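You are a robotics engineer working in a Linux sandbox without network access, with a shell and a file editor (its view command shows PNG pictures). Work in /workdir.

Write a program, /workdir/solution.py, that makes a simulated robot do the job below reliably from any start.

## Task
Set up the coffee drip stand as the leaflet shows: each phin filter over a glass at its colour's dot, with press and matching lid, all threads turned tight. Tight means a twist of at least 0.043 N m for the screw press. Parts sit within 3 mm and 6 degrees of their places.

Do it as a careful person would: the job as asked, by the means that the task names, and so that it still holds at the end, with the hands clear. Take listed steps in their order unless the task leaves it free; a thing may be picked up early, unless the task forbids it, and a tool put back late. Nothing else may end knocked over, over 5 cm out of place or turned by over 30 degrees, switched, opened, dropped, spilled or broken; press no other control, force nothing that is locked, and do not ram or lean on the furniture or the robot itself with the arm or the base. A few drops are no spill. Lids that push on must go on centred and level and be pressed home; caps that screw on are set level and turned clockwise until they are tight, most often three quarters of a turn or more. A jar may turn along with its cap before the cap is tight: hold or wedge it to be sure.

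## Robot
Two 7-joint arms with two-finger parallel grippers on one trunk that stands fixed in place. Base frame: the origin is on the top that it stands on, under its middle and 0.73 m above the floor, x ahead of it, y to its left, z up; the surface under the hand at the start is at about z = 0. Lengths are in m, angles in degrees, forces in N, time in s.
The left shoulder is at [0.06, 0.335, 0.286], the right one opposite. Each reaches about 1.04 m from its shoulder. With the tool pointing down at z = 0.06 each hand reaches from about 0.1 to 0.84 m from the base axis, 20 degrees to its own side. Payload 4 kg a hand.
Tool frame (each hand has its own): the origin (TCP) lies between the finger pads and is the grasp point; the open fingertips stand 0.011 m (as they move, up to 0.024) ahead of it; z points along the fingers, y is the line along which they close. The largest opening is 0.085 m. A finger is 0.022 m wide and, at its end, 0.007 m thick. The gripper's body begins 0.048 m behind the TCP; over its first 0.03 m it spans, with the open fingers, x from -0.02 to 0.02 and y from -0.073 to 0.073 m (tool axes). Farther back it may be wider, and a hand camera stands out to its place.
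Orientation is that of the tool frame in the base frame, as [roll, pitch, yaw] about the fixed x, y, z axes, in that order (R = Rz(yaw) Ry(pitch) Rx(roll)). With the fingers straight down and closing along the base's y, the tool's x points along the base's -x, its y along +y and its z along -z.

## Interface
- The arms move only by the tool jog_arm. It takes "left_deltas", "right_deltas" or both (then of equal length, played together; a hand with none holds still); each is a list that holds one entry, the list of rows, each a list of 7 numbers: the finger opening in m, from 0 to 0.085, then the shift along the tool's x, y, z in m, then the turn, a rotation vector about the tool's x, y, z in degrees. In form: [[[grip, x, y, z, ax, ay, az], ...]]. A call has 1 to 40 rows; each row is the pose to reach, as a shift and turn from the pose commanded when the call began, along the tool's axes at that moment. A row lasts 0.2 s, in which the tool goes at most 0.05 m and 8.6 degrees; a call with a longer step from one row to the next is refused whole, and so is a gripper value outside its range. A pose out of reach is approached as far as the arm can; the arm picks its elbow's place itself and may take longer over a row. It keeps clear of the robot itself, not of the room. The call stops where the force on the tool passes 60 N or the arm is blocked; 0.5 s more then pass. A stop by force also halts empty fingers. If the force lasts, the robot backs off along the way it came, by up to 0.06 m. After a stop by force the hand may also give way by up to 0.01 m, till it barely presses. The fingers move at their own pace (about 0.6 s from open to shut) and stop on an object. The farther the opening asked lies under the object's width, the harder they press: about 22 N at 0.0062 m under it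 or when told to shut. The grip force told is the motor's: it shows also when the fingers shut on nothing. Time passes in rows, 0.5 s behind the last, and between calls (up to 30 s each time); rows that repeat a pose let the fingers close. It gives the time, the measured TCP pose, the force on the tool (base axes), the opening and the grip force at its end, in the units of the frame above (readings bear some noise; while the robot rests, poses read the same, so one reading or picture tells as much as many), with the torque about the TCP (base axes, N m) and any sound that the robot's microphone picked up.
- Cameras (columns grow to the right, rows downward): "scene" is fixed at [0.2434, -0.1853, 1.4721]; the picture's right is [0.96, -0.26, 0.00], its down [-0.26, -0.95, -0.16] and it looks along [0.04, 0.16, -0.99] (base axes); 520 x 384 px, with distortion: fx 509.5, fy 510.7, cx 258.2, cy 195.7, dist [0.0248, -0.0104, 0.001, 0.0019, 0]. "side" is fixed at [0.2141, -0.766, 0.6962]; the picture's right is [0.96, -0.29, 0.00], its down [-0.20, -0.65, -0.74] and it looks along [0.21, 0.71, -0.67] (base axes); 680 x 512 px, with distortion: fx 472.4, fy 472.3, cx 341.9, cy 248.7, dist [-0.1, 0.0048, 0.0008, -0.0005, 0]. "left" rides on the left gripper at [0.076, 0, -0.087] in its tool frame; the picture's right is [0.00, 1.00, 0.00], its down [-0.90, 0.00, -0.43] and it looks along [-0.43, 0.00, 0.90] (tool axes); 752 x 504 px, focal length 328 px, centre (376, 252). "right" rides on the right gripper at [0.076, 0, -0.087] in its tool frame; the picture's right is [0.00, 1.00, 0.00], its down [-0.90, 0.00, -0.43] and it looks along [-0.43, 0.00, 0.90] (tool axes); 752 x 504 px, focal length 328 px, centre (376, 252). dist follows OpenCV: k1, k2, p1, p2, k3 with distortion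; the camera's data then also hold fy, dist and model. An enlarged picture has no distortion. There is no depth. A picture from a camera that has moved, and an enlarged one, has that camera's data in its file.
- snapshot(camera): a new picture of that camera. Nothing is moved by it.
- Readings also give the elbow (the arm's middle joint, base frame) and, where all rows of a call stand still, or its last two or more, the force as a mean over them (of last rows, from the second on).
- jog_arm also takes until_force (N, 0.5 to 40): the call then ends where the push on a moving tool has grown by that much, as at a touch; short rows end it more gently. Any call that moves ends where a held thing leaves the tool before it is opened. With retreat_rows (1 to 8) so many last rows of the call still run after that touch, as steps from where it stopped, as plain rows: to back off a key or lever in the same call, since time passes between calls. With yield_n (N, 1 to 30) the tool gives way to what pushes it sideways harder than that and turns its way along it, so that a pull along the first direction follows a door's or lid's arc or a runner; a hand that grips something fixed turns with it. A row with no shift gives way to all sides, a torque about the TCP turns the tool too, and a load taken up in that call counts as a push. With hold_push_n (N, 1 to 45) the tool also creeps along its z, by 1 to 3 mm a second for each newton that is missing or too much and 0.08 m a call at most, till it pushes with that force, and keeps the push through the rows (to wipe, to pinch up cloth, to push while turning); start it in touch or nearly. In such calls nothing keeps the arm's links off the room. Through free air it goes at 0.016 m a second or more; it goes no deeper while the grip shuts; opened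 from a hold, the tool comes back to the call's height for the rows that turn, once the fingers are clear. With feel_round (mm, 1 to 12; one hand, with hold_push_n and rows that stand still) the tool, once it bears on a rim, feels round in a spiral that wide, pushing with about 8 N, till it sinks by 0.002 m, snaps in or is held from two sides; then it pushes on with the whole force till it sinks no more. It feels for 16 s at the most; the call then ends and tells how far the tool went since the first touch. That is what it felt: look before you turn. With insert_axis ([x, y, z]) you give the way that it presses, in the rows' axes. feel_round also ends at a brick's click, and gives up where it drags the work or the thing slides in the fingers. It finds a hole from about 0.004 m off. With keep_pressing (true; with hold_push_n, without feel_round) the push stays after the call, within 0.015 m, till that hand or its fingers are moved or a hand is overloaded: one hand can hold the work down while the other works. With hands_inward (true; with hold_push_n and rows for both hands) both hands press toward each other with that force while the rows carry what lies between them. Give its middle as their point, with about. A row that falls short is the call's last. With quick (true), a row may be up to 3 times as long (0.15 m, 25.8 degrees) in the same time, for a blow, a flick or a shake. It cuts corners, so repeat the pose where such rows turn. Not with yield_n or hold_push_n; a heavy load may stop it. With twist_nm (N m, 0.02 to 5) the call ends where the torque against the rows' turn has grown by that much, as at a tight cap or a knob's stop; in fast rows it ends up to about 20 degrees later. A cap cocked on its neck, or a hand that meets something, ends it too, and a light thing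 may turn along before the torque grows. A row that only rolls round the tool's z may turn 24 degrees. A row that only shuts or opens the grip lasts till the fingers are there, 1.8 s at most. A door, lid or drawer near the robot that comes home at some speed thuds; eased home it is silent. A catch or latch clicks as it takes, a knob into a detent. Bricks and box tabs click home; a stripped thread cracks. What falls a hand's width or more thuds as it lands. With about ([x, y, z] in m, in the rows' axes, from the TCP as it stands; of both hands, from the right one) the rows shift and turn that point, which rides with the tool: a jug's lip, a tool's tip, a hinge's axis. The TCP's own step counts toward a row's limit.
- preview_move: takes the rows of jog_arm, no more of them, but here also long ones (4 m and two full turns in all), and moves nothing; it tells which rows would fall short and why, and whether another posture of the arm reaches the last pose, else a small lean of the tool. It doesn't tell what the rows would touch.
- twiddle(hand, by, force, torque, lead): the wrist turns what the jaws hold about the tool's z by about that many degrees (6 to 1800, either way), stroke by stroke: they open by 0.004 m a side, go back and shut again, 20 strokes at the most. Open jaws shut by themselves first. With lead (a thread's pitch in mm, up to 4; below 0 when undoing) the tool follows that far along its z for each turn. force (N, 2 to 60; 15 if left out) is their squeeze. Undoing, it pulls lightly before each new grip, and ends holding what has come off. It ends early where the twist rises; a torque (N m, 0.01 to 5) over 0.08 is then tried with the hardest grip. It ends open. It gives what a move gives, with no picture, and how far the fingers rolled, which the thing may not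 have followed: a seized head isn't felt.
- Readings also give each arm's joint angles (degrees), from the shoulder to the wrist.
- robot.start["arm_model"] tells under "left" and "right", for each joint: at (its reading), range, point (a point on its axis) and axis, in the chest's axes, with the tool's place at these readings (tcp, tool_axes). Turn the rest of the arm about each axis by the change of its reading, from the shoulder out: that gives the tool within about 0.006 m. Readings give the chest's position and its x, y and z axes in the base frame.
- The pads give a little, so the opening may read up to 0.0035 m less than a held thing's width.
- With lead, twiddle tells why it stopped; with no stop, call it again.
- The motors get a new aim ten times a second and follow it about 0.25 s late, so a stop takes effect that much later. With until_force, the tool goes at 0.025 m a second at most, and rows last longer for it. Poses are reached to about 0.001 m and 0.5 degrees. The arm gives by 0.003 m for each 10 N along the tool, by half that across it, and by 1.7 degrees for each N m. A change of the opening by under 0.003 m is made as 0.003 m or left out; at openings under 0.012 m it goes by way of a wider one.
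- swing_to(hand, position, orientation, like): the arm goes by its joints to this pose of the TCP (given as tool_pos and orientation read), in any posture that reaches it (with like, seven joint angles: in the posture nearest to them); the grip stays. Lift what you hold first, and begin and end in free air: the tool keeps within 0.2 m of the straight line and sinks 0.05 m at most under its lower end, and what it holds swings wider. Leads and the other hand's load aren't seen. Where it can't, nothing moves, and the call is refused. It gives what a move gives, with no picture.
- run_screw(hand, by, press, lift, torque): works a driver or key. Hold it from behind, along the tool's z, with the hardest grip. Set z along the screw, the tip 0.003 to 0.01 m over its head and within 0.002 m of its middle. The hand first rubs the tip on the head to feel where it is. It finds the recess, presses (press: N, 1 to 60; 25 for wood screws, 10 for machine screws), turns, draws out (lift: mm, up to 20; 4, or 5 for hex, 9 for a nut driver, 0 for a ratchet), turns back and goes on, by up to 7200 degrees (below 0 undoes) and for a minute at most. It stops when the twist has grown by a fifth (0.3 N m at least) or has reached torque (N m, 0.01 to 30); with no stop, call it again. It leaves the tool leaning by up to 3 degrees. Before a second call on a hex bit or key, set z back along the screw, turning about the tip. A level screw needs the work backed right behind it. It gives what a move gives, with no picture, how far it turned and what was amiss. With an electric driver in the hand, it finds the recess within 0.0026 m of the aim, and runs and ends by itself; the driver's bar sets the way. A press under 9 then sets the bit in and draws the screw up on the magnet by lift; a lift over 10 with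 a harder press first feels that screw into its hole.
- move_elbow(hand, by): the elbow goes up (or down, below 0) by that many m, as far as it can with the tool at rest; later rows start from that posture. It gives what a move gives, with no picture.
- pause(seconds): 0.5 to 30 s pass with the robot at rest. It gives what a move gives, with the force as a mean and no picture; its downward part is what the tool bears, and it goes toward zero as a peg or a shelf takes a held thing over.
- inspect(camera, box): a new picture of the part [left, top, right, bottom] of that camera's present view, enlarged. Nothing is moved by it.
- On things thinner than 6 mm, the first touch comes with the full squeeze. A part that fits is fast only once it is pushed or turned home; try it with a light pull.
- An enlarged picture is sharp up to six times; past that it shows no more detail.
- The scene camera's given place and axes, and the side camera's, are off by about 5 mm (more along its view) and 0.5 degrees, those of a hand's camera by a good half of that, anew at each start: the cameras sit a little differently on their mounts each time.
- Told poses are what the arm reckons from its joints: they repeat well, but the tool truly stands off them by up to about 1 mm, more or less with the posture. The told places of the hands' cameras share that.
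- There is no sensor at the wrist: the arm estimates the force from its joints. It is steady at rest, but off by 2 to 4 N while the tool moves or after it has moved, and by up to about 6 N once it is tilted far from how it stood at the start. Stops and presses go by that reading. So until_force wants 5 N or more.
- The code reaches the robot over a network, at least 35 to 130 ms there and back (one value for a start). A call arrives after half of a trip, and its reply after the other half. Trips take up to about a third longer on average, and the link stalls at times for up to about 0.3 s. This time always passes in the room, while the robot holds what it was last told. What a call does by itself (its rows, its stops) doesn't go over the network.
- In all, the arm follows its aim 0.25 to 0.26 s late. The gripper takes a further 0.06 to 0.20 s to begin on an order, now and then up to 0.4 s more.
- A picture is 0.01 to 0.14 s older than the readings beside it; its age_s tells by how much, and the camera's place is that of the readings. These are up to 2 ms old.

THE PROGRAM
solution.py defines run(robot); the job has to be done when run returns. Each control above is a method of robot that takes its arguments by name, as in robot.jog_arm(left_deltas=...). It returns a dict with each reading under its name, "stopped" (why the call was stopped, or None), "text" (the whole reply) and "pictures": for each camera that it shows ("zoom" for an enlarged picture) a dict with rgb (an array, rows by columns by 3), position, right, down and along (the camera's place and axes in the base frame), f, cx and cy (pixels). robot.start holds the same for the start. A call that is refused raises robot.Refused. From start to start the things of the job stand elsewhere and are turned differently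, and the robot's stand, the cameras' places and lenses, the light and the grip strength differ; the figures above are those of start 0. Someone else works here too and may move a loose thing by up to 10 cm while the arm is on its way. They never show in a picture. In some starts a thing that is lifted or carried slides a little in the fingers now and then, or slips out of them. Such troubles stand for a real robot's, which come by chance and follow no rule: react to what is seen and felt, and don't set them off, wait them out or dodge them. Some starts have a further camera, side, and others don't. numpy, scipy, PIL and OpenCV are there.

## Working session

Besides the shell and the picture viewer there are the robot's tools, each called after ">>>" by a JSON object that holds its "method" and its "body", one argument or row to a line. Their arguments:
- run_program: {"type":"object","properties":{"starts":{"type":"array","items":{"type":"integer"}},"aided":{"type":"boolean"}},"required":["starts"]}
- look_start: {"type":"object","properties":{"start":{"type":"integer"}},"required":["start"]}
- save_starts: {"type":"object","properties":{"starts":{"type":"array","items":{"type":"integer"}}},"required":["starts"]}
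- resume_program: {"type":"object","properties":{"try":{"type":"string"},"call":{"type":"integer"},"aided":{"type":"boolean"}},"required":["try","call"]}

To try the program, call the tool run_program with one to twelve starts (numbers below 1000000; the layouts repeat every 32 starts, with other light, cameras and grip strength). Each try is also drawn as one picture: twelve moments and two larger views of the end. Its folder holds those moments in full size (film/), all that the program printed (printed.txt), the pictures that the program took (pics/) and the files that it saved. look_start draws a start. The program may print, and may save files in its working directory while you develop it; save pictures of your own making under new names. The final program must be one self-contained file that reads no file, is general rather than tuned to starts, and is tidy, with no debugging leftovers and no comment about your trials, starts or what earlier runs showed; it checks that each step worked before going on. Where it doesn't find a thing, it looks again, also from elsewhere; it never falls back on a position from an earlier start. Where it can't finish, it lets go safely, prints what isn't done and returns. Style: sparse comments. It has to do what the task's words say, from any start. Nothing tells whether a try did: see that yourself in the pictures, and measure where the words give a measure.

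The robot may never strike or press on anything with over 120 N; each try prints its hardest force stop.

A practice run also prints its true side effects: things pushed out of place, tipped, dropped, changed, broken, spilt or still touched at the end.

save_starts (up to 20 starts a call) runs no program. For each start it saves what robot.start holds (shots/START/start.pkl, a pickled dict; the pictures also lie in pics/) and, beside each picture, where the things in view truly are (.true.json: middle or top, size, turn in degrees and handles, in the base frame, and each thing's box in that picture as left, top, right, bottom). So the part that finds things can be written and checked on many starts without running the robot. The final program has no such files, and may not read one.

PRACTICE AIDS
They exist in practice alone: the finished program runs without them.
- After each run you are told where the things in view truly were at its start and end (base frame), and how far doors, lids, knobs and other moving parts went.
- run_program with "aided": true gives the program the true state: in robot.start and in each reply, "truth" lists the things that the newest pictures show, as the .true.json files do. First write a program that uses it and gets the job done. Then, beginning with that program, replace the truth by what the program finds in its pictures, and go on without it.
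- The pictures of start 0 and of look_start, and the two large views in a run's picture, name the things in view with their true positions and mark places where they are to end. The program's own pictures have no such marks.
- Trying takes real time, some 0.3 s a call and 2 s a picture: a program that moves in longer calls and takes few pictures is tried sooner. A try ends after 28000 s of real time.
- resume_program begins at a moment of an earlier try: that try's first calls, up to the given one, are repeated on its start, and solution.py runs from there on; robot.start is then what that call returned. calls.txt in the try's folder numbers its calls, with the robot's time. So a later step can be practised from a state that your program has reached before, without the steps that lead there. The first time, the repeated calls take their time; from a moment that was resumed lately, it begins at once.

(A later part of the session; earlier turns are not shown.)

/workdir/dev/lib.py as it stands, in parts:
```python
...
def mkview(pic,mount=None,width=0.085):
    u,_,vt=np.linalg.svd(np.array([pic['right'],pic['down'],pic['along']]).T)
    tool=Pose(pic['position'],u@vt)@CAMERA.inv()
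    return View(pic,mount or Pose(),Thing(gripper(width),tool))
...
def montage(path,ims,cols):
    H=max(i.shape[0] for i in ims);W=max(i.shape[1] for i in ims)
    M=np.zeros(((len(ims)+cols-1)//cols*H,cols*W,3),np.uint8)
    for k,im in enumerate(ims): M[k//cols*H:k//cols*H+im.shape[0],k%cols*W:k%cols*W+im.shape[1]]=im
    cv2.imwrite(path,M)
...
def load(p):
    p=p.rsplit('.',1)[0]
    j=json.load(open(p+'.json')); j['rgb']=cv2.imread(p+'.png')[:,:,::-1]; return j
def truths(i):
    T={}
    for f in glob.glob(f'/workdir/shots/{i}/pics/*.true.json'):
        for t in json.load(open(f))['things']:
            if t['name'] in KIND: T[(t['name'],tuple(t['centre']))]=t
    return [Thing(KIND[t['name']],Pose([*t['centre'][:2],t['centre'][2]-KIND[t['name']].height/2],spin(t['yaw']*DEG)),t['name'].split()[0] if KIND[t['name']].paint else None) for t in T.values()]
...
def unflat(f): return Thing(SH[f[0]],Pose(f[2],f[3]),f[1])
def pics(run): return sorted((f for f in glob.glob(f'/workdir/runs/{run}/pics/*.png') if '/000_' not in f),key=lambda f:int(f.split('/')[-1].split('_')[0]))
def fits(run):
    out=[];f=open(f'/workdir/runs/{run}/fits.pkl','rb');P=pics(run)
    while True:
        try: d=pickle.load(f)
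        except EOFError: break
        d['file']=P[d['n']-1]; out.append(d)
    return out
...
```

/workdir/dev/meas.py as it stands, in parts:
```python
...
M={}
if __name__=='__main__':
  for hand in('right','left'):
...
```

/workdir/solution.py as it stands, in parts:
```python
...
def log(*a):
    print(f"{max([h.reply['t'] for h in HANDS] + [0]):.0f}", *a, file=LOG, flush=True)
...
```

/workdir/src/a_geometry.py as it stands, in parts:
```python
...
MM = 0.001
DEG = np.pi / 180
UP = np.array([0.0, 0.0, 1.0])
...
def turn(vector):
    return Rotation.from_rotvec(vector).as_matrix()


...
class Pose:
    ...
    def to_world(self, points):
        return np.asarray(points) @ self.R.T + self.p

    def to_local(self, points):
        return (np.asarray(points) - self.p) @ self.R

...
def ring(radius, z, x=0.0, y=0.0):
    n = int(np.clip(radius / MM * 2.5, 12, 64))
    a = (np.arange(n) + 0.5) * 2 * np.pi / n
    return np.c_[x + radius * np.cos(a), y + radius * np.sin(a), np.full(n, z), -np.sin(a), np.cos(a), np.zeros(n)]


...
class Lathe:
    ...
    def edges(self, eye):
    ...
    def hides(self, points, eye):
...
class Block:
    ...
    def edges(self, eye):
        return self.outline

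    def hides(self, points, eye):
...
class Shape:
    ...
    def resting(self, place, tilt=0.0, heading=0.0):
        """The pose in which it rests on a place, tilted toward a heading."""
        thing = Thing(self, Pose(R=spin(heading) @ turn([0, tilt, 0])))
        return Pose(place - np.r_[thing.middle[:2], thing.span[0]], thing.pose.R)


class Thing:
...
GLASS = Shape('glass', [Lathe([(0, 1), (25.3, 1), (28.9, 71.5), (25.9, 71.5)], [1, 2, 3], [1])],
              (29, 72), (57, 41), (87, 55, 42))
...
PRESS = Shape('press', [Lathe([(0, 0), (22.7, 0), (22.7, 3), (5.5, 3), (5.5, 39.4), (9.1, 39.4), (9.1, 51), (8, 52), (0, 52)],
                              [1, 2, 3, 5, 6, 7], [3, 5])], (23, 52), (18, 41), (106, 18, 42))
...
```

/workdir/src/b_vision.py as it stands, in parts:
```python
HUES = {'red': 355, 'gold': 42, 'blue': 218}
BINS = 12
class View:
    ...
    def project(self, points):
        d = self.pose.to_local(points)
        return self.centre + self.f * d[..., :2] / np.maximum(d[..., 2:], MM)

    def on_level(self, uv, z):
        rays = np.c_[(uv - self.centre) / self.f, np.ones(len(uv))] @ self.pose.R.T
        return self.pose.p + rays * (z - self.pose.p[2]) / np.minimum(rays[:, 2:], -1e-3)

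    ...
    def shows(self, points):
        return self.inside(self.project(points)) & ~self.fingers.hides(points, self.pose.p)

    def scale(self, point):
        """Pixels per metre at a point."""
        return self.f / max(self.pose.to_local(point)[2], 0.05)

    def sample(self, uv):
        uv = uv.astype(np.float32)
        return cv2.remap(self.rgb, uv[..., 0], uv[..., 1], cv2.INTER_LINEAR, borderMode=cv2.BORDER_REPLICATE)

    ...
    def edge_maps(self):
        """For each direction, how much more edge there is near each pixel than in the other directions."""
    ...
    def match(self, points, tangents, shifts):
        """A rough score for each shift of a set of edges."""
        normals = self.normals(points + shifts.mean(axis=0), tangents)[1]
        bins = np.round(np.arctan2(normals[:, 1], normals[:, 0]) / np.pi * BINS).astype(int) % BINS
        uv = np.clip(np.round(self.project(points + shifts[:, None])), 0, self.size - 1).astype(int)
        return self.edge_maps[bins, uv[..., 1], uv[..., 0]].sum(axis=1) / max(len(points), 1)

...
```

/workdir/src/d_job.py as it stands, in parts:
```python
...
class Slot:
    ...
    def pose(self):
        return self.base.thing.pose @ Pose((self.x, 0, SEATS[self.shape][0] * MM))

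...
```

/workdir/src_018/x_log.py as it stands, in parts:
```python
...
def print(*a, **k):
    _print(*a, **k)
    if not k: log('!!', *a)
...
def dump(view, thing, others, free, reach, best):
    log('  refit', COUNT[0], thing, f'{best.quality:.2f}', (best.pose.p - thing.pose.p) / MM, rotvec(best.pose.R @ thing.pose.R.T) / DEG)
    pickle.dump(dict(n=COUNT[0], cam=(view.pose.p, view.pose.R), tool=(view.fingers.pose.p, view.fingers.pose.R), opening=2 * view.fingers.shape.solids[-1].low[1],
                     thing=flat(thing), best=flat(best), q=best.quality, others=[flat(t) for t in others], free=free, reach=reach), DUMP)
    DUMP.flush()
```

>>> {"method": "run_program", "body": {
  "starts": [36,38,44,47,48]
}}

```text
start 36: the program ran to its end; ended at 733 s after 335 calls; force stops 0; side effects: none; picture: runs/020_start36/film.png
truly, at the start (base frame, m): drip stand middle [0.286, 0.088, 0.059], turned 38.0 degrees; filter shelf middle [0.296, -0.338, 0.021], turned 3.0 degrees; drip glass middle [0.187, -0.166, 0.042], turned -87.0 degrees; gold phin middle [0.321, 0.336, 0.037], turned -89.0 degrees; gold phin lid middle [0.426, 0.468, 0.025], turned -89.0 degrees; drip glass middle [0.287, -0.161, 0.042], turned -87.0 degrees; red phin middle [0.428, 0.338, 0.037], turned -89.0 degrees; red phin lid middle [0.212, 0.463, 0.025], turned -89.0 degrees; drip glass middle [0.387, -0.155, 0.042], turned -87.0 degrees; blue phin middle [0.214, 0.333, 0.037], turned -89.0 degrees; blue phin lid middle [0.319, 0.466, 0.025], turned -89.0 degrees; screw press middle [0.192, -0.253, 0.032], turned -87.0 degrees; screw press middle [0.292, -0.248, 0.032], turned -87.0 degrees; screw press middle [0.392, -0.242, 0.032], turned -87.0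 degrees; table chilli sauce bottle flip cap middle [0.38, 0.75, 0.177], turned to -0.0 degrees (shut 0.0, open 150.0); phin tray middle [0.32, 0.421, 0.007], turned -89.0 degrees
truly, at the end (base frame, m): drip stand middle [0.286, 0.088, 0.059], turned 38.0 degrees; filter shelf middle [0.286, 0.088, 0.104], turned 38.0 degrees; drip glass middle [0.285, 0.088, 0.049], turned -65.0 degrees; gold phin middle [0.223, 0.039, 0.131], turned -169.0 degrees; gold phin lid middle [0.426, 0.468, 0.025], turned -89.0 degrees; drip glass middle [0.348, 0.138, 0.049], turned -76.0 degrees; red phin middle [0.286, 0.088, 0.131], turned -97.0 degrees; red phin lid middle [0.212, 0.463, 0.025], turned -89.0 degrees; drip glass middle [0.223, 0.04, 0.049], turned -43.0 degrees; blue phin middle [0.35, 0.138, 0.131], turned -106.0 degrees; blue phin lid middle [0.319, 0.466, 0.025], turned -89.0 degrees; screw press middle [0.26, -0.007, 0.023], turned 109.0 degrees; screw press middle [0.223, 0.039, 0.155], turned -40.0 degrees; screw press middle [0.286, 0.088, 0.155], turned -29.0 degrees; table chilli sauce bottle flip cap middle [0.38, 0.75, 0.177], turned to -0.0 degrees (shut 0.0, open 150.0); phin tray middle [0.32, 0.421, 0.007], turned -89.0 degrees
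truly, parts that move: table chilli sauce bottle flip cap turns from 0 (shut) to 150 (open) degrees: -0 at the start, -0 to -0 on the way, -0 at the end
Trouble: the press slipped out of the fingers.
Trouble: the press is no longer there.
Trouble: the press is no longer there.
Trouble: the press is no longer there.
Trouble: the press is no longer there.
Trouble: the press is no longer there.
Trouble: the press is no longer there.
Not done: press at the blue dot, lid at the gold dot, lid at the red dot, lid at the blue dot.

start 38: the program ran to its end; ended at 838 s after 484 calls; force stops 0; side effects: none; picture: runs/020_start38/film.png
truly, at the start (base frame, m): drip stand middle [0.325, 0.145, 0.059], turned -167.0 degrees; filter shelf middle [0.318, -0.435, 0.02], turned -159.0 degrees; drip glass middle [0.254, -0.201, 0.042], turned -91.0 degrees; gold phin middle [0.355, 0.304, 0.037], turned -90.0 degrees; gold phin lid middle [0.462, 0.434, 0.025], turned -90.0 degrees; drip glass middle [0.354, -0.202, 0.042], turned -91.0 degrees; red phin middle [0.494, 0.296, 0.037], turned 25.0 degrees; red phin lid middle [0.248, 0.434, 0.025], turned -90.0 degrees; drip glass middle [0.454, -0.204, 0.042], turned -91.0 degrees; blue phin middle [0.248, 0.304, 0.037], turned -90.0 degrees; blue phin lid middle [0.355, 0.434, 0.025], turned -90.0 degrees; screw press middle [0.253, -0.288, 0.032], turned -91.0 degrees; screw press middle [0.353, -0.289, 0.032], turned -91.0 degrees; screw press middle [0.453, -0.291, 0.032], turned -91.0 degrees; table chilli sauce bottle flip cap middle [0.43, 0.699, 0.177], turned to -0.0 degrees (shut 0.0, open 150.0); table chilli sauce bottle middle [0.43, 0.7, 0.091], turned 20.0 degrees
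truly, at the end (base frame, m): drip stand middle [0.325, 0.145, 0.059], turned -167.0 degrees; filter shelf middle [0.326, 0.144, 0.104], turned -167.0 degrees; drip glass middle [0.325, 0.144, 0.049], turned -77.0 degrees; gold phin middle [0.403, 0.162, 0.131], turned -139.0 degrees; gold phin lid middle [0.403, 0.162, 0.177], turned 27.0 degrees; drip glass middle [0.247, 0.126, 0.049], turned -77.0 degrees; red phin middle [0.326, 0.144, 0.131], turned -7.0 degrees; red phin lid middle [0.327, 0.144, 0.177], turned 111.0 degrees; drip glass middle [0.404, 0.162, 0.049], turned -62.0 degrees; blue phin middle [0.249, 0.127, 0.131], turned -96.0 degrees; blue phin lid middle [0.249, 0.126, 0.177], turned -130.0 degrees; screw press middle [0.326, 0.144, 0.155], turned -59.0 degrees; screw press middle [0.249, 0.127, 0.155], turned -29.0 degrees; screw press middle [0.403, 0.162, 0.155], turned -40.0 degrees; table chilli sauce bottle flip cap middle [0.43, 0.699, 0.177], turned to -0.0 degrees (shut 0.0, open 150.0); table chilli sauce bottle middle [0.43, 0.7, 0.091], turned 20.0 degrees
truly, parts that move: table chilli sauce bottle flip cap turns from 0 (shut) to 150 (open) degrees: -0 at the start, -0 to -0 on the way, -0 at the end
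Trouble: the shelf slipped out of the fingers.
Trouble: the press slipped out of the fingers.
Trouble: the press slipped out of the fingers.
Trouble: the gold lid slipped out of the fingers.
Trouble: the gold lid is no longer there.
Trouble: the red lid slipped out of the fingers.
Trouble: the blue lid slipped out of the fingers.
The drip stand is set up.

start 44: the program ran to its end; ended at 748 s after 362 calls; force stops 0; side effects: none; picture: runs/020_start44/film.png
truly, at the start (base frame, m): drip stand middle [0.335, 0.064, 0.059], turned 172.0 degrees; filter shelf middle [0.346, -0.405, 0.021], turned 177.0 degrees; drip glass middle [0.26, -0.194, 0.042], turned -92.0 degrees; gold phin middle [0.371, 0.281, 0.037], turned -94.0 degrees; gold phin lid middle [0.486, 0.404, 0.025], turned -94.0 degrees; drip glass middle [0.36, -0.198, 0.042], turned -92.0 degrees; red phin middle [0.477, 0.274, 0.037], turned -94.0 degrees; red phin lid middle [0.273, 0.418, 0.025], turned -94.0 degrees; drip glass middle [0.46, -0.202, 0.042], turned -92.0 degrees; blue phin middle [0.264, 0.289, 0.037], turned -94.0 degrees; blue phin lid middle [0.379, 0.411, 0.025], turned -94.0 degrees; screw press middle [0.256, -0.281, 0.032], turned -92.0 degrees; screw press middle [0.356, -0.285, 0.032], turned -92.0 degrees; screw press middle [0.456, -0.289, 0.032], turned -92.0 degrees; table chilli sauce bottle flip cap middle [0.43, 0.699, 0.177], turned to -0.0 degrees (shut 0.0, open 150.0); table chilli sauce bottle middle [0.43, 0.7, 0.091], turned 20.0 degrees
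truly, at the end (base frame, m): drip stand middle [0.335, 0.064, 0.059], turned 172.0 degrees; filter shelf middle [0.336, 0.065, 0.104], turned -8.0 degrees; drip glass middle [0.335, 0.064, 0.049], turned -95.0 degrees; gold phin middle [0.415, 0.053, 0.131], turned -108.0 degrees; gold phin lid middle [0.486, 0.404, 0.025], turned -94.0 degrees; drip glass middle [0.256, 0.076, 0.049], turned -101.0 degrees; red phin middle [0.336, 0.064, 0.131], turned -128.0 degrees; red phin lid middle [0.273, 0.418, 0.025], turned -94.0 degrees; drip glass middle [0.415, 0.052, 0.049], turned -92.0 degrees; blue phin middle [0.258, 0.076, 0.131], turned -130.0 degrees; blue phin lid middle [0.379, 0.411, 0.025], turned -94.0 degrees; screw press middle [0.305, -0.077, 0.016], turned 2.0 degrees; screw press middle [0.336, 0.064, 0.155], turned -63.0 degrees; screw press middle [0.415, 0.053, 0.155], turned -58.0 degrees; table chilli sauce bottle flip cap middle [0.43, 0.699, 0.177], turned to -0.0 degrees (shut 0.0, open 150.0); table chilli sauce bottle middle [0.43, 0.7, 0.091], turned 20.0 degrees
truly, parts that move: table chilli sauce bottle flip cap turns from 0 (shut) to 150 (open) degrees: -0 at the start, -0 to -0 on the way, -0 at the end
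Trouble: the shelf slipped out of the fingers.
Trouble: the gold phin is not between the fingers.
Trouble: the press slipped out of the fingers.
Trouble: the press is no longer there.
Trouble: the press is no longer there.
Trouble: the press is no longer there.
Trouble: the press is no longer there.
Trouble: the press is no longer there.
Trouble: the press is no longer there.
Not done: press at the blue dot, lid at the gold dot, lid at the red dot, lid at the blue dot.

start 47: the program ran to its end; ended at 1228 s after 465 calls; force stops 0; side effects: ph lid gold on the floor; picture: runs/020_start47/film.png
truly, at the start (base frame, m): drip stand middle [0.237, 0.076, 0.059], turned -110.0 degrees; filter shelf middle [0.292, -0.34, 0.021], turned 1.0 degrees; drip glass middle [0.189, -0.164, 0.042], turned -89.0 degrees; gold phin middle [0.305, 0.354, 0.037], turned -90.0 degrees; gold phin lid middle [0.412, 0.484, 0.025], turned -90.0 degrees; drip glass middle [0.288, -0.162, 0.042], turned -89.0 degrees; red phin middle [0.412, 0.354, 0.037], turned -90.0 degrees; red phin lid middle [0.198, 0.484, 0.025], turned -90.0 degrees; drip glass middle [0.388, -0.16, 0.042], turned -89.0 degrees; blue phin middle [0.198, 0.354, 0.037], turned -90.0 degrees; blue phin lid middle [0.305, 0.484, 0.025], turned -90.0 degrees; screw press middle [0.19, -0.25, 0.032], turned -89.0 degrees; screw press middle [0.29, -0.249, 0.032], turned -89.0 degrees; screw press middle [0.39, -0.247, 0.032], turned -89.0 degrees; table chilli sauce bottle flip cap middle [0.38, 0.749, 0.177], turned to -0.0 degrees (shut 0.0, open 150.0); drip stand leaflet middle [0.649, -0.077, 0.133], turned -88.0 degrees
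truly, at the end (base frame, m): drip stand middle [0.237, 0.076, 0.059], turned -110.0 degrees; filter shelf middle [0.237, 0.076, 0.104], turned 70.0 degrees; drip glass middle [0.209, 0.0, 0.049], turned -56.0 degrees; gold phin middle [0.266, 0.151, 0.131], turned -138.0 degrees; gold phin lid middle [-0.579, -0.082, -0.713], turned 9.0 degrees; drip glass middle [0.237, 0.075, 0.049], turned -60.0 degrees; red phin middle [0.238, 0.076, 0.131], turned -47.0 degrees; red phin lid middle [0.198, 0.484, 0.025], turned -90.0 degrees; drip glass middle [0.265, 0.15, 0.049], turned -55.0 degrees; blue phin middle [0.209, 0.001, 0.131], turned -162.0 degrees; blue phin lid middle [0.305, 0.484, 0.025], turned -90.0 degrees; screw press middle [0.266, 0.151, 0.155], turned -35.0 degrees; screw press middle [0.238, 0.076, 0.155], turned -14.0 degrees; screw press middle [0.209, 0.001, 0.155], turned -36.0 degrees; phin tray middle [0.305, 0.439, 0.007], turned -90.0 degrees; table chilli sauce bottle middle [0.38, 0.75, 0.091], turned 20.0 degrees
truly, parts that move: table chilli sauce bottle flip cap turns from 0 (shut) to 150 (open) degrees: -0 at the start, -0 to -0 on the way, -0 at the end
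Trouble: the red phin slipped out of the fingers.
Trouble: the press slipped out of the fingers.
Trouble: the press slipped out of the fingers.
Trouble: the gold lid slipped out of the fingers.
Trouble: the gold lid is no longer there.
Trouble: the gold lid is no longer there.
Trouble: the gold lid is no longer there.
Trouble: no grasp reaches the gold lid.
Trouble: the gold lid is no longer there.
Not done: lid at the gold dot, lid at the red dot, lid at the blue dot.

start 48: the program ran to its end; ended at 593 s after 389 calls; force stops 0; side effects: none; picture: runs/020_start48/film.png
truly, at the start (base frame, m): drip stand middle [0.254, 0.052, 0.059], turned -108.0 degrees; filter shelf middle [0.294, -0.423, 0.021], turned 8.0 degrees; drip glass middle [0.255, -0.205, 0.042], turned -90.0 degrees; gold phin middle [0.355, 0.304, 0.037], turned -90.0 degrees; gold phin lid middle [0.462, 0.434, 0.025], turned -90.0 degrees; drip glass middle [0.355, -0.205, 0.042], turned -90.0 degrees; red phin middle [0.462, 0.304, 0.037], turned -90.0 degrees; red phin lid middle [0.248, 0.434, 0.025], turned -90.0 degrees; drip glass middle [0.455, -0.205, 0.042], turned -90.0 degrees; blue phin middle [0.248, 0.304, 0.037], turned -90.0 degrees; blue phin lid middle [0.355, 0.434, 0.025], turned -90.0 degrees; screw press middle [0.255, -0.292, 0.032], turned -90.0 degrees; screw press middle [0.355, -0.292, 0.032], turned -90.0 degrees; screw press middle [0.455, -0.292, 0.032], turned -90.0 degrees; drip stand leaflet middle [0.647, -0.125, 0.133], turned -90.0 degrees; phin tray middle [0.355, 0.389, 0.007], turned -90.0 degrees
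truly, at the end (base frame, m): drip stand middle [0.254, 0.052, 0.059], turned -108.0 degrees; filter shelf middle [0.254, 0.052, 0.104], turned 72.0 degrees; drip glass middle [0.229, -0.025, 0.049], turned -64.0 degrees; gold phin middle [0.28, 0.129, 0.131], turned -90.0 degrees; gold phin lid middle [0.28, 0.129, 0.177], turned -155.0 degrees; drip glass middle [0.253, 0.051, 0.049], turned -65.0 degrees; red phin middle [0.255, 0.052, 0.131], turned -158.0 degrees; red phin lid middle [0.255, 0.052, 0.177], turned -163.0 degrees; drip glass middle [0.278, 0.128, 0.049], turned -48.0 degrees; blue phin middle [0.23, -0.024, 0.131], turned -125.0 degrees; blue phin lid middle [0.23, -0.025, 0.177], turned 180.0 degrees; screw press middle [0.23, -0.024, 0.155], turned -55.0 degrees; screw press middle [0.255, 0.052, 0.155], turned -40.0 degrees; screw press middle [0.28, 0.129, 0.155], turned -38.0 degrees; table chilli sauce bottle flip cap middle [0.43, 0.7, 0.177], turned to -0.0 degrees (shut 0.0, open 150.0); table chilli sauce bottle middle [0.43, 0.7, 0.091], turned 20.0 degrees
truly, parts that move: table chilli sauce bottle flip cap turns from 0 (shut) to 150 (open) degrees: -0 at the start, -0 to -0 on the way, -0 at the end
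Trouble: the gold phin slipped out of the fingers.
Trouble: the press slipped out of the fingers.
Trouble: the press slipped out of the fingers.
The drip stand is set up.
```

```bash
cd /workdir; f(){ grep -A$2 -m1 "$3" runs/020_start$1/log.txt | grep -E "DROP|found|survey|plan|!!|set down|shut|STOP|refit.*(press|lid)|short" | cut -c1-175; }; echo 36; f 36 60 "DROP press" | tail -n +1 | head -48; echo; echo 44; f 44 40 "DROP press" | head -24
```

```text
36
343 DROP press 8 14
349 !! Trouble: the press slipped out of the fingers.
356 survey 0.2525037437835572 -0.024291305172771324 ['gold lid 0.97 [426 467   3] 1', 'blue lid 0.93 [318 465   4] 1', 'red lid 0.84 [212 462   4] 0', 'press 0.83 [ 391 -242  
360 found press 0.61 [269.71 -72.87  17.61] 101
360   refit 66 press 0.41 [0.54 0.3  2.27] [ 0.29 -0.09 -0.54]
360 found press 0.60 [-20.79 331.39  14.95] 93
360   refit 67 press 0.25 [ 0.09 -0.57  1.74] [ 1.33 -1.22 -1.34]
360 found press 0.60 [395.9  -66.34  18.68] 100
360   refit 68 press 0.39 [-0.24  0.07  2.76] [0.38 0.06 0.2 ]
360 found press 0.57 [195.06 406.61  20.38] 116
360   refit 69 press 0.48 [0.1  0.98 1.78] [0.41 0.61 0.85]
360 found press 0.57 [324.1  -70.13  17.66] 101
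360   refit 70 press 0.38 [-0.51  0.34  3.2 ] [ 0.31 -0.02 -0.16]
394 found press 0.66 [ 568.77 -125.6    15.69] 103
394   refit 72 press 0.57 [ 1.5  -0.51 -1.47] [ 0.14 -0.12 -0.33]
394 plan press [ 391.77 -242.94   30.02] 0 ['0.8 right 0 0', '11.0 left 30 0']
426   refit 73 press 0.76 [-0.73 -0.34  0.1 ] [-0.88 -0.25 -0.  ]
431   refit 74 press 0.81 [0.23 0.29 0.86] [0.15 0.   0.  ]
433   shut 0.018 [0.47 0.53 0.33] [  8.1  28.4  -8.5 124.4   8.4  27.6 -13.7]
436   refit 75 press 0.72 [-0.28 -1.06 -0.34] [-0.85  0.03 -0.  ]
440   refit 76 press 0.79 [0.12 1.5  1.32] [0.9  0.23 0.  ]
451   refit 77 press 0.70 [ 0.01  0.67 -0.18] [ 0.48 -0.09 -0.  ]
451 plan press [ 570.42 -126.14   14.29] 103 ['12.4 left 58 15', '12.4 left 73 15']
457   refit 78 press 0.15 [ 1.3  -0.47  3.01] [-2.56  1.36  1.84]
457 !! Trouble: the press is no longer there.
466 survey 0.5704200312374366 -0.1261380795896127 ['gold lid 0.97 [426 467   3] 1', 'blue lid 0.93 [318 465   4] 1', 'red lid 0.84 [212 462   4] 0']
471 found press 0.68 [ 537.97 -500.04   18.66] 95
471   refit 82 press 0.47 [-1.02  0.89  0.94] [ 3.09  0.28 -1.12]
471 found press 0.66 [602.28 -42.08  16.44] 103
471   refit 83 press 0.30 [-0.37 -0.85  2.49] [ 0.48  0.29 -0.22]
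471 found press 0.61 [ 625.   -220.37   18.95] 103
471   refit 84 press 0.26 [-0.75 -0.35 -0.79] [-0.62  0.27  0.03]
471 found press 0.60 [ 565.89 -460.49   18.77] 105
471   refit 85 press 0.31 [-0.4  -0.52 -1.71] [-1.    0.6  -1.75]
471 found press 0.54 [353.94 132.31 188.08] 4
471   refit 86 press 0.28 [ 3.56 -3.03  2.39] [ 0.84  0.19 -0.03]
505 found press 0.69 [ 371.43 -427.77   18.6 ] 108
505   refit 88 press 0.57 [ 1.5   0.02 -3.57] [ 0.66 -1.28  2.16]
505 plan press [ 373.12 -426.72   15.58] 106 ['14.9 right 107 106', '14.9 right 107 106']
536   refit 89 press 0.19 [ 2.79 -0.78  3.39] [-0.13  4.93 -0.37]
536 !! Trouble: the press is no longer there.
543 survey 0.3731213230593431 -0.42672318898512474 ['gold lid 0.97 [426 467   3] 1', 'blue lid 0.93 [318 465   4] 1', 'red lid 0.84 [212 462   4] 0']
548 found press 0.79 [ 459.6  -536.96   18.62] 110
548   refit 93 press 0.37 [-1.2  -0.69 -3.9 ] [-0.21  0.04  0.12]
548 found press 0.77 [ 560.87 -597.34   19.01] 104
548   refit 94 press 0.63 [-0.37  1.5   2.38] [-1.21  0.79 -1.2 ]
548 plan press [ 560.77 -596.36   20.78] 105 ['10.1 right 76 30', '15.8 right 106 106']

44
388 DROP press 15 14
393 !! Trouble: the press slipped out of the fingers.
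405 survey 0.3129158465094997 0.0343950738043903 ['press 0.75 [ 355 -285    4] 1', 'gold lid 0.85 [486 404   2] 0', 'blue lid 0.80 [380 414   0] 1', 'red lid 0.79 [273 421   1
412 found press 0.62 [283.54 400.66  38.2 ] 26
412   refit 76 press 0.32 [-0.32 -0.34  0.57] [ 0.64 -0.35 -0.15]
412 found press 0.62 [392.29 310.7  129.66] 10
412   refit 77 press 0.46 [-0.26 -4.85  4.52] [-0.31 -0.88 -0.16]
412 found press 0.60 [ 232.27 -352.94   25.26] 118
412   refit 78 press 0.44 [-0.49  0.55  0.65] [-0.3   0.64 -0.59]
412 found press 0.60 [417.87  52.4  189.08] 4
412   refit 79 press 0.39 [-0.62  0.76  1.33] [0.9  2.19 0.04]
412 found press 0.60 [388.13 389.91  37.12] 32
412   refit 80 press 0.39 [-0.45  0.21 -0.14] [-0.46 -0.13 -0.09]
446 found press 0.77 [430.86 503.68  40.07] 33
446   refit 82 press 0.54 [-1.66 -0.32  1.27] [-1.11  0.35 -0.19]
446 plan press [ 355.51 -285.09   30.56] 0 ['0.8 right 0 0', '11.1 left 30 0']
482   refit 83 press 0.74 [-0.34  0.02  0.2 ] [ 0.18 -0.06 -0.  ]
488   refit 84 press 0.79 [0.68 0.44 0.82] [ 0.09 -0.27  0.  ]
489   shut 0.0178 [0.37 0.04 0.59] [  1.7  25.2  -8.9 131.6  10.   24.1   3.2]
492   refit 85 press 0.75 [-0.2  -0.28  0.8 ] [-0.63  0.73  0.  ]
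496   refit 86 press 0.78 [ 0.25  0.42 -0.26] [ 0.59 -0.41 -0.  ]
508   refit 87 press 0.71 [ 0.15 -0.08 -0.43] [ 0.62 -0.33  0.  ]
508 plan press [429.38 503.78  41.06] 34 ['2.6 left 0 0', '3.8 left 8 0']
516   refit 88 press 0.15 [0.46 0.99 0.09] [ 1.74 -1.62  1.02]
```

```bash
cd /workdir/dev; cat >> lib.py <<'E'
import re
def mounts(run):
    M={}
    for l in open(f'/workdir/runs/{run}/log.txt'):
        m=re.match(r'\d+ calibrate (\w+) \S+ \[(.*?)\] \[(.*?)\]',l)
        if m: M[m[1]]=Pose(np.array(m[2].split(),float)*MM,turn(np.array(m[3].split(),float)*DEG))
    return M
def runview(run,n,width=0.085,side=None):
    p=pics(run)[n-1]; side=side or ('left' if 'left' in p else 'right')
    return mkview(load(p),mounts(run)[side],width)
def crop(v,P,r=60,sc=3,im=None):
    u=v.project(np.array(P)).astype(int); im=np.clip(v.rgb[:,:,::-1],0,255).astype(np.uint8) if im is None else im
    im=cv2.copyMakeBorder(im,r,r,r,r,0); u=np.clip(u,0,v.size-1)
    return cv2.resize(im[u[1]:u[1]+2*r,u[0]:u[0]+2*r],None,fx=sc,fy=sc,interpolation=cv2.INTER_CUBIC)
E
cat > t22.py <<'E'
from lib import *
ims=[]
for run,ns,P in (('020_start44',(75,81),(.305,-.077,.016)),('020_start36',(65,71),(.26,-.007,.023)),('019_start38',(65,66),(.216,.018,.016)),('019_start36',(63,64),(.373,-.102,.019)),('019_start47',(54,55),(.186,.187,.016)),('019_start48',(54,55),(.261,-.103,.016))):
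    for n in ns:
        v=runview(run,n); ims.append(crop(v,P,50,3))
montage('/workdir/v/a.png',ims,4)
E
python3 t22.py
```

```text
(no output)
```

View /workdir/v/a.png

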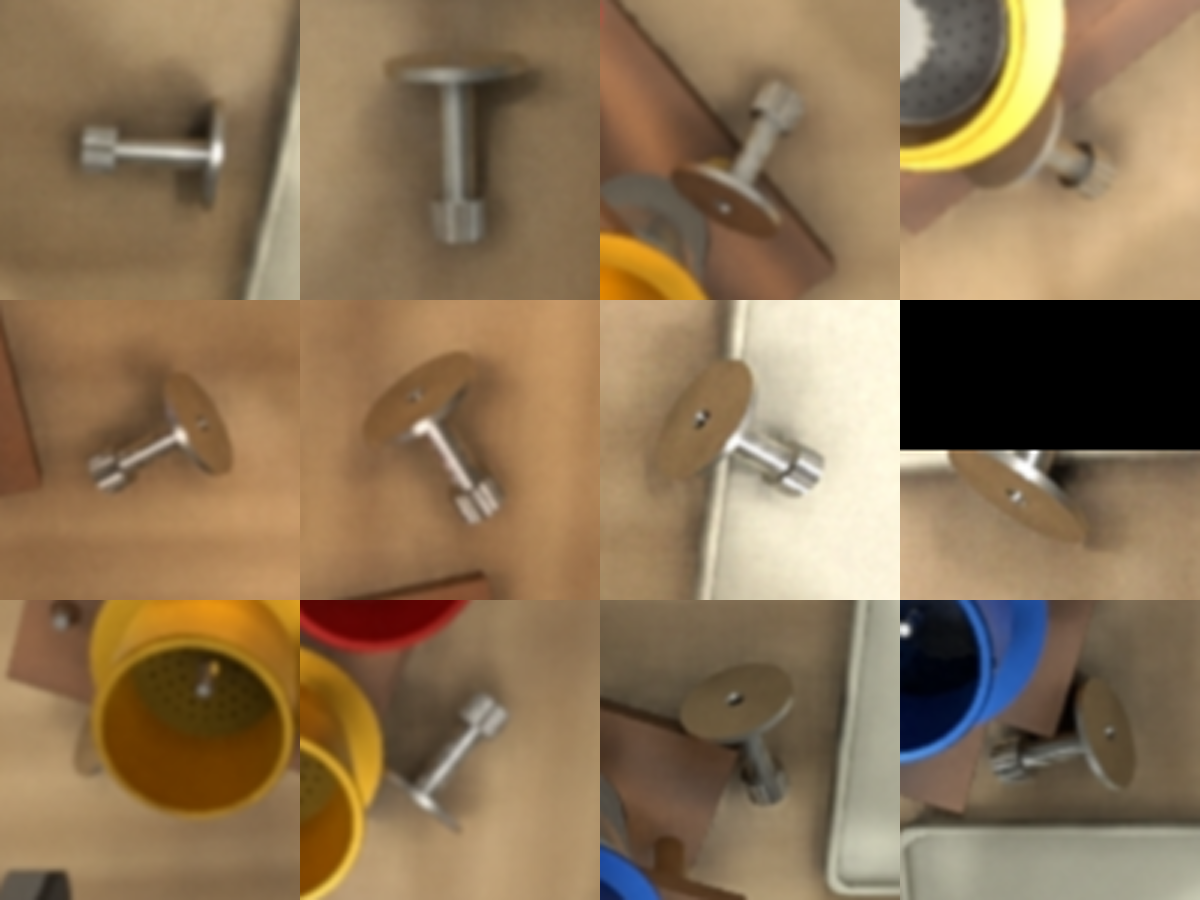

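```bash
cd /workdir/dev; cat > t23.py <<'E'
from lib import *
CASES=[('020_start44',(75,81),(.305,-.077,.016)),('020_start36',(65,71),(.26,-.007,.023)),('019_start38',(65,66),(.216,.018,.016)),('019_start36',(63,),(.373,-.102,.019)),('019_start47',(55,),(.186,.187,.016)),('019_start48',(54,55),(.261,-.103,.016)),('019_start44',(56,57),(.409,-.316,.022))]
def others_at(run,n):
    f=[g for g in glob.glob(f'/workdir/runs/{run}/drop*.pkl') if abs(int(re.findall(r'drop(\d+)',g)[0])-n)<=1]
    if f: return [unflat(o) for o in pickle.load(open(f[0],'rb'))['others']]
    return [unflat(o) for o in [d for d in fits(run) if d['n']>n][0]['others']]
def parts(thing,points):
    return np.clip((thing.pose.to_local(points)[:,2]/thing.shape.height*3).astype(int),0,2)
def match3(view,thing,shifts):
    points,tangents=thing.edges(view.pose.p)
    normals = view.normals(points + shifts.mean(axis=0), tangents)[1]
    bins = np.round(np.arctan2(normals[:, 1], normals[:, 0]) / np.pi * BINS).astype(int) % BINS
    uv = np.clip(np.round(view.project(points + shifts[:, None])), 0, view.size - 1).astype(int)
    e=view.edge_maps[bins, uv[..., 1], uv[..., 0]]
    k=parts(thing,points)
    m=np.array([e[:,k==i].mean(axis=1) for i in range(3) if (k==i).sum()>3])
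    return m
if __name__=='__main__':
  for run,ns,P in CASES[int(sys.argv[1])::2]:
    for n in ns:
        v=runview(run,n); O=others_at(run,n); t0=time.time()
        step=2/v.scale(v.on_level(v.centre[None],0)[0]); N=30
        cells=(np.arange(N)-(N-1)/2)*step; shifts=np.stack(np.meshgrid(cells,cells,0,indexing='ij'),axis=-1).reshape(-1,3)
        xs,ys=np.arange(0.1,0.6,step*N),np.arange(-0.55,0.6,step*N)
        H=np.arange(0,360,12); S=np.zeros((len(H),3,len(xs),N,len(ys),N),np.float32); PL=np.zeros((len(xs),N,len(ys),N,3))
        for i,j in np.ndindex(len(xs),len(ys)):
            place=np.array([xs[i],ys[j],0.003]); PL[i,:,j]=(place+shifts).reshape(N,N,3)
            seen=v.shows(place+shifts)
            for o in O:
                if o.shape is not GLASS: seen&=~o.hides(place+shifts+UP*0.012,v.pose.p)
            if not seen.any(): continue
            for a,h in enumerate(H):
                m=match3(v,Thing(PRESS,PRESS.resting(place,PRESS.lying,h*DEG)),shifts)
                S[a,:len(m),i,:,j]=(m*seen).reshape(-1,N,N)
        S=S.reshape(len(H),3,len(xs)*N,-1); PL=PL.reshape(len(xs)*N,-1,3)
        pickle.dump((S,PL),open(f'/tmp/S_{run}_{n}.pkl','wb'))
        out=[]
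        for name,sc in (('mean',S.mean(1)),('geo',np.cbrt(np.clip(S,0,1).prod(1))),('min',S.min(1)),('stemknob',np.sqrt(np.clip(S[:,1:],0,1).prod(1)))):
            b=sc.max(0); pk=np.argwhere((b==ndimage.maximum_filter(b,9))&(b>0.02)); pk=pk[np.argsort(-b[tuple(pk.T)])]
            d=np.linalg.norm(PL[tuple(pk.T)][:,:2]-P[:2],axis=1); r=np.flatnonzero(d<0.012)
            out.append(f'{name} rank {r[0] if len(r) else None} {b[tuple(pk[r[0]])] if len(r) else 0:.2f}/{b[tuple(pk[0])]:.2f}')
        print(run,n,'%.0fs'%(time.time()-t0),' | '.join(out),flush=True)
E
python3 t23.py 0 > /tmp/a.txt & python3 t23.py 1 > /tmp/b.txt; wait; cat /tmp/a.txt /tmp/b.txt
```

```text
020_start44 75 20s mean rank 0 0.40/0.40 | geo rank 0 0.34/0.34 | min rank 0 0.23/0.23 | stemknob rank 1 0.41/0.42
020_start44 81 11s mean rank 0 0.38/0.38 | geo rank 0 0.32/0.32 | min rank 0 0.22/0.22 | stemknob rank 1 0.41/0.50
019_start38 65 10s mean rank 0 0.36/0.36 | geo rank 0 0.29/0.29 | min rank 0 0.15/0.15 | stemknob rank 2 0.37/0.44
019_start38 66 9s mean rank 1 0.33/0.37 | geo rank 1 0.29/0.29 | min rank 1 0.18/0.21 | stemknob rank 1 0.40/0.43
019_start47 55 9s mean rank 1 0.32/0.36 | geo rank 1 0.26/0.30 | min rank 10 0.13/0.19 | stemknob rank 8 0.37/0.44
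019_start44 56 12s mean rank 20 0.28/0.40 | geo rank 7 0.26/0.35 | min rank 4 0.19/0.21 | stemknob rank 53 0.29/0.47
019_start44 57 8s mean rank 0 0.35/0.35 | geo rank 0 0.31/0.31 | min rank 5 0.19/0.23 | stemknob rank 2 0.41/0.47
020_start36 65 16s mean rank 1 0.33/0.33 | geo rank 0 0.29/0.29 | min rank 0 0.19/0.19 | stemknob rank 7 0.35/0.44
020_start36 71 12s mean rank None 0.00/0.42 | geo rank None 0.00/0.29 | min rank 34 0.12/0.21 | stemknob rank None 0.00/0.47
019_start36 63 14s mean rank 18 0.28/0.36 | geo rank 2 0.26/0.29 | min rank 0 0.20/0.20 | stemknob rank 10 0.35/0.43
019_start48 54 13s mean rank 2 0.34/0.36 | geo rank 0 0.33/0.33 | min rank 1 0.22/0.23 | stemknob rank 10 0.32/0.42
019_start48 55 11s mean rank 6 0.34/0.38 | geo rank 2 0.26/0.27 | min rank 31 0.12/0.21 | stemknob rank 25 0.33/0.42
```

```bash
cd /workdir; for s in 38 47 48; do echo == $s; grep -E "DROP|plan.*\] ([0-9][0-9]+) |!!|set down|STOP|short" runs/020_start$s/log.txt | cut -c1-150; done; grep -A1 -h " found" runs/020_start{38,47,48}/log.txt | grep -v "^--" | paste - - | awk '{$1="";print}' | cut -c1-110 | head -60
```

```text
== 38
199 DROP shelf 9 18
203 !! Trouble: the shelf slipped out of the fingers.
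218 plan shelf [ 320.14 -175.93   34.17] 13 ['1.0 right 0 0', '1.8 right 8 0']
388 DROP press 9 16
394 !! Trouble: the press slipped out of the fingers.
485 DROP press 14 15
491 !! Trouble: the press slipped out of the fingers.
544 DROP gold lid 8 12
550 !! Trouble: the gold lid slipped out of the fingers.
560 plan gold lid [364.07 323.99  24.03] 127 ['16.8 right 98 45', '17.0 right 98 45']
600 !! Trouble: the gold lid is no longer there.
619 plan gold lid [381.79 335.2   21.67] 128 ['10.8 left 83 30', '11.6 left 98 45']
673   set down [-0.03  0.62  4.95] [   5.1   68.8   50.7  135.8 -108.8  101.   175.1]
721 DROP red lid 14 14
726 !! Trouble: the red lid slipped out of the fingers.
732 plan red lid [172.65 282.96  26.54] 19 ['8.9 right 30 0']
778 short [2.21 0.34 4.96] [-0.5   0.2   0.17] [ 78.4  54.   26.   28.4   4.7 117.6  59.5]  of reach, approached as far as the arm can: row 2 (row 2: 
793 DROP blue lid 10 16
797 !! Trouble: the blue lid slipped out of the fingers.
838 !! The drip stand is set up.
== 47
19 short [-2.9  0.7  1.8] [0.3 0.1 0.3] [ 18.    8.5 -26.4  98.2   4.1  74.4 -45. ] 0851
299 DROP red phin 8 14
304 !! Trouble: the red phin slipped out of the fingers.
419 DROP press 13 15
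424 !! Trouble: the press slipped out of the fingers.
479 short [-0.75 -2.13 -2.02] [ 0.28  0.01 -0.15] [ 32.4  19.6 -45.1  93.1  13.9  73.4 -23.1] 42
513 DROP press 5 15
516 !! Trouble: the press slipped out of the fingers.
565 DROP gold lid 13 14
570 !! Trouble: the gold lid slipped out of the fingers.
608 plan gold lid [576.34  77.07  20.4 ] 132 ['10.9 left 88 45', '11.1 left 88 45']
637 !! Trouble: the gold lid is no longer there.
715 plan gold lid [277.18 -37.64  21.91] 124 ['10.3 left 80 30', '10.4 left 80 30']
754 !! Trouble: the gold lid is no longer there.
802 plan gold lid [581.42  73.42  14.95] 130 ['12.6 left 85 45', '12.7 left 85 45']
839 !! Trouble: the gold lid is no longer there.
978 plan gold lid [238.05 -48.96  19.87] 134 []
978 !! Trouble: no grasp reaches the gold lid.
1183 plan gold lid [276.55 -38.44  20.51] 124 ['10.9 left 80 30', '11.0 left 80 30']
1221 !! Trouble: the gold lid is no longer there.
1228 !! Not done: lid at the gold dot, lid at the red dot, lid at the blue dot.
== 48
66 short [ 2.45 -0.7   1.9 ] [ 0.3  0.3 -0.1] [ 32.7  27.6 -33.5  80.6  14.9  76.5  77.8]  0.0851
192 short [-2.45 -0.78  1.69] [-0.03  0.26 -0.24] [ 80.8  29.2  34.7  97.9 -19.2  58.3 -56.8] 0.056
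226 DROP gold phin 6 12
231 !! Trouble: the gold phin slipped out of the fingers.
245 plan gold phin [315.52 257.38  41.36] 25 ['2.5 left 15 0', '2.5 left 22 0']
406 DROP press 5 14
410 !! Trouble: the press slipped out of the fingers.
457 DROP press 6 12
461 !! Trouble: the press slipped out of the fingers.
516 short [-0.63  1.97  2.57] [-0.15 -0.39  0.32] [ 16.8  -3.3 -22.8 116.8  -1.8  66.7   8.6] h: 0.0304
570 short [0.15 2.1  2.24] [ 0.08 -0.32  0.13] [ 35.5  11.3 -34.9 100.7   6.8  70.9  -9.4] h: 0.0304
592 !! The drip stand is set up.
 found shelf 0.89 [ 320.72 -175.46 35.99] 12 218 refit 39 shelf 0.88 [-0.65 -0.53 -1.8 ] [-0.62 0.69 -0.05]
 found press 0.87 [ 258.56 -274.03 41.08] 0 344 refit 63 press 0.83 [ -4.27 -10.57 -8.7 ] [ 0.71 -0.41 -0. ]
 found gold lid 0.71 [362.6 326.39 18.61] 129 560 refit 92 gold lid 0.63 [ 1.89 -2.67 4.94] [ 0.43 1.96 -0.75]
 found gold lid 0.91 [379.82 335.59 14.93] 127 619 refit 97 gold lid 0.94 [ 2.14 -0.4 6.87] [-0.25 0.53 0.34]
 found red phin 0.82 [412.15 357.47 32.13] 0 236 refit 43 red phin 0.81 [-0.28 0.93 0.4 ] [1.45 0.28 0.01]
 found press 0.86 [226.16 35.02 190.71] 0 442 refit 75 press 0.75 [-0.89 -0.13 -1.64] [ 0.24 -0.5 -0. ]
 found gold lid 0.73 [578.21 75.06 18.35] 133 608 refit 96 gold lid 0.67 [-1.8 2.04 1.98] [-0.03 0.31 0.1 ]
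 found gold lid 0.72 [274.51 -38.32 17.76] 124 715 refit 103 gold lid 0.57 [2.64 0.59 4.15] [ 0.17 -0.05 0.26]
 found gold lid 0.71 [580.8 72.83 16.7 ] 130 802 refit 109 gold lid 0.74 [ 0.72 0.62 -1.86] [-0. 0.46 0.11]
 found blue lid 0.73 [12.59 34.3 24.47] 137 915 refit 116 blue lid 0.70 [-0.95 0.01 -0.49] [ 4.63 -0.46 -1.51]
 found blue lid 0.81 [303.36 485.16 20.56] 1 978 refit 119 blue lid 0.92 [ 0.64 -0.68 1.05] [ 0.98 0.72 -0. ]
 found gold lid 0.67 [403.32 -65.64 19.96] 127 978 refit 120 gold lid 0.47 [-1.37 -5.65 -5.74] [ 0.87 -0.19 -0
 found gold lid 0.67 [237.17 -48.37 20.94] 132 978 refit 121 gold lid 0.55 [ 0.88 -0.92 -0.72] [1.47 0.19 0.21
 found gold lid 0.66 [522.65 74.25 19.12] 130 1049 refit 126 gold lid 0.52 [-0.85 0.75 1.48] [ 0.05 0.43 -0.08
 found gold lid 0.67 [529.26 -86.78 16.72] 130 1158 refit 131 gold lid 0.47 [ 5.5 0.82 -4.86] [-0.14 1.02 0.13
 found blue lid 0.82 [12.4 33.62 25.06] 136 1183 refit 133 blue lid 0.67 [-0.37 1.45 -0.92] [ 5.37 0.27 -0.9 ]
 found gold lid 0.67 [274.51 -40.25 18.16] 124 1183 refit 134 gold lid 0.56 [2.07 1.73 2.42] [0.21 0.23 0.16]
 found gold phin 0.85 [314.54 258.39 37.63] 25 245 refit 44 gold phin 0.82 [ 0.92 -0.96 3.71] [ 0.09 0.1 -0.05
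```

```bash
cd /workdir/dev; cat > t24.py <<'E'
from lib import *
import collections
R=collections.defaultdict(list)
for run in sorted(glob.glob('/workdir/runs/01[89]_*')):
    run=run.split('/')[-1]; L=int(run.split('start')[1])%32
    if run=='018_start44': continue
    T=truths(L); P=pics(run)
    first=[k for k,p in enumerate(P[:14]) if 'left' in p][-2:]
    for k in first:
        v=runview(run,k+1)
        for t in T:
            if t.shape.paint:
                pts=t.pose.to_world(ring(*np.array(t.shape.paint)*MM)[:,:3]); pts=pts[v.shows(pts)]
                if len(pts)<20: continue
                h,s,_=cv2.cvtColor(v.sample(v.project(pts)[None])/255,cv2.COLOR_RGB2HSV)[0].T
                R[(t.colour,t.shape.name)].append((np.median((h-HUES[t.colour]+180)%360-180),np.median(s)))
        pts=ring(0.02,0,0.35,0.22)[:,:3]; 
        h,s,_=cv2.cvtColor(v.sample(v.project(pts)[None])/255,cv2.COLOR_RGB2HSV)[0].T
        R[('wood',)].append((np.median(h),np.median(s)))
for k,v in R.items():
    v=np.array(v); print(k,len(v),'hue',np.percentile(v[:,0],[0,5,50,95,100]),'sat',np.percentile(v[:,1],[0,5,50,95,100]))
E
python3 t24.py; python3 -c "
import pickle,numpy as np;d=pickle.load(open('/workdir/shots/0/start.pkl','rb'));p=np.array(d['arm_model']['left']['point']);print(np.linalg.norm(p[3]-p[1]),np.linalg.norm(p[5]-p[3]),np.linalg.norm(np.array(d['arm_model']['left']['tcp'])-p[5]))"
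```

```text
('gold', 'phin') 34 hue [-5.47 -5.18 -0.15  7.92 11.63] sat [0.52 0.54 0.67 0.77 0.79]
('gold', 'lid') 34 hue [-6.74 -6.08 -2.27  0.15  0.42] sat [0.81 0.82 0.84 0.89 0.89]
('red', 'phin') 34 hue [ 6.56  6.76  8.28 11.36 12.22] sat [0.4  0.55 0.65 0.77 0.79]
('red', 'lid') 34 hue [ 8.5   8.56  9.58 10.9  11.16] sat [0.66 0.72 0.82 0.86 0.88]
('blue', 'phin') 34 hue [-2.83 -1.89  1.36  6.18  6.91] sat [0.21 0.29 0.58 0.69 0.71]
('blue', 'lid') 34 hue [-5.32 -4.57 -3.05 -1.53 -1.26] sat [0.6  0.6  0.66 0.72 0.72]
('wood',) 34 hue [24.1  27.93 34.63 39.72 40.88] sat [0.28 0.3  0.36 0.48 0.48]
0.4208455417371081 0.3145029411627179 0.3095001292406838
```

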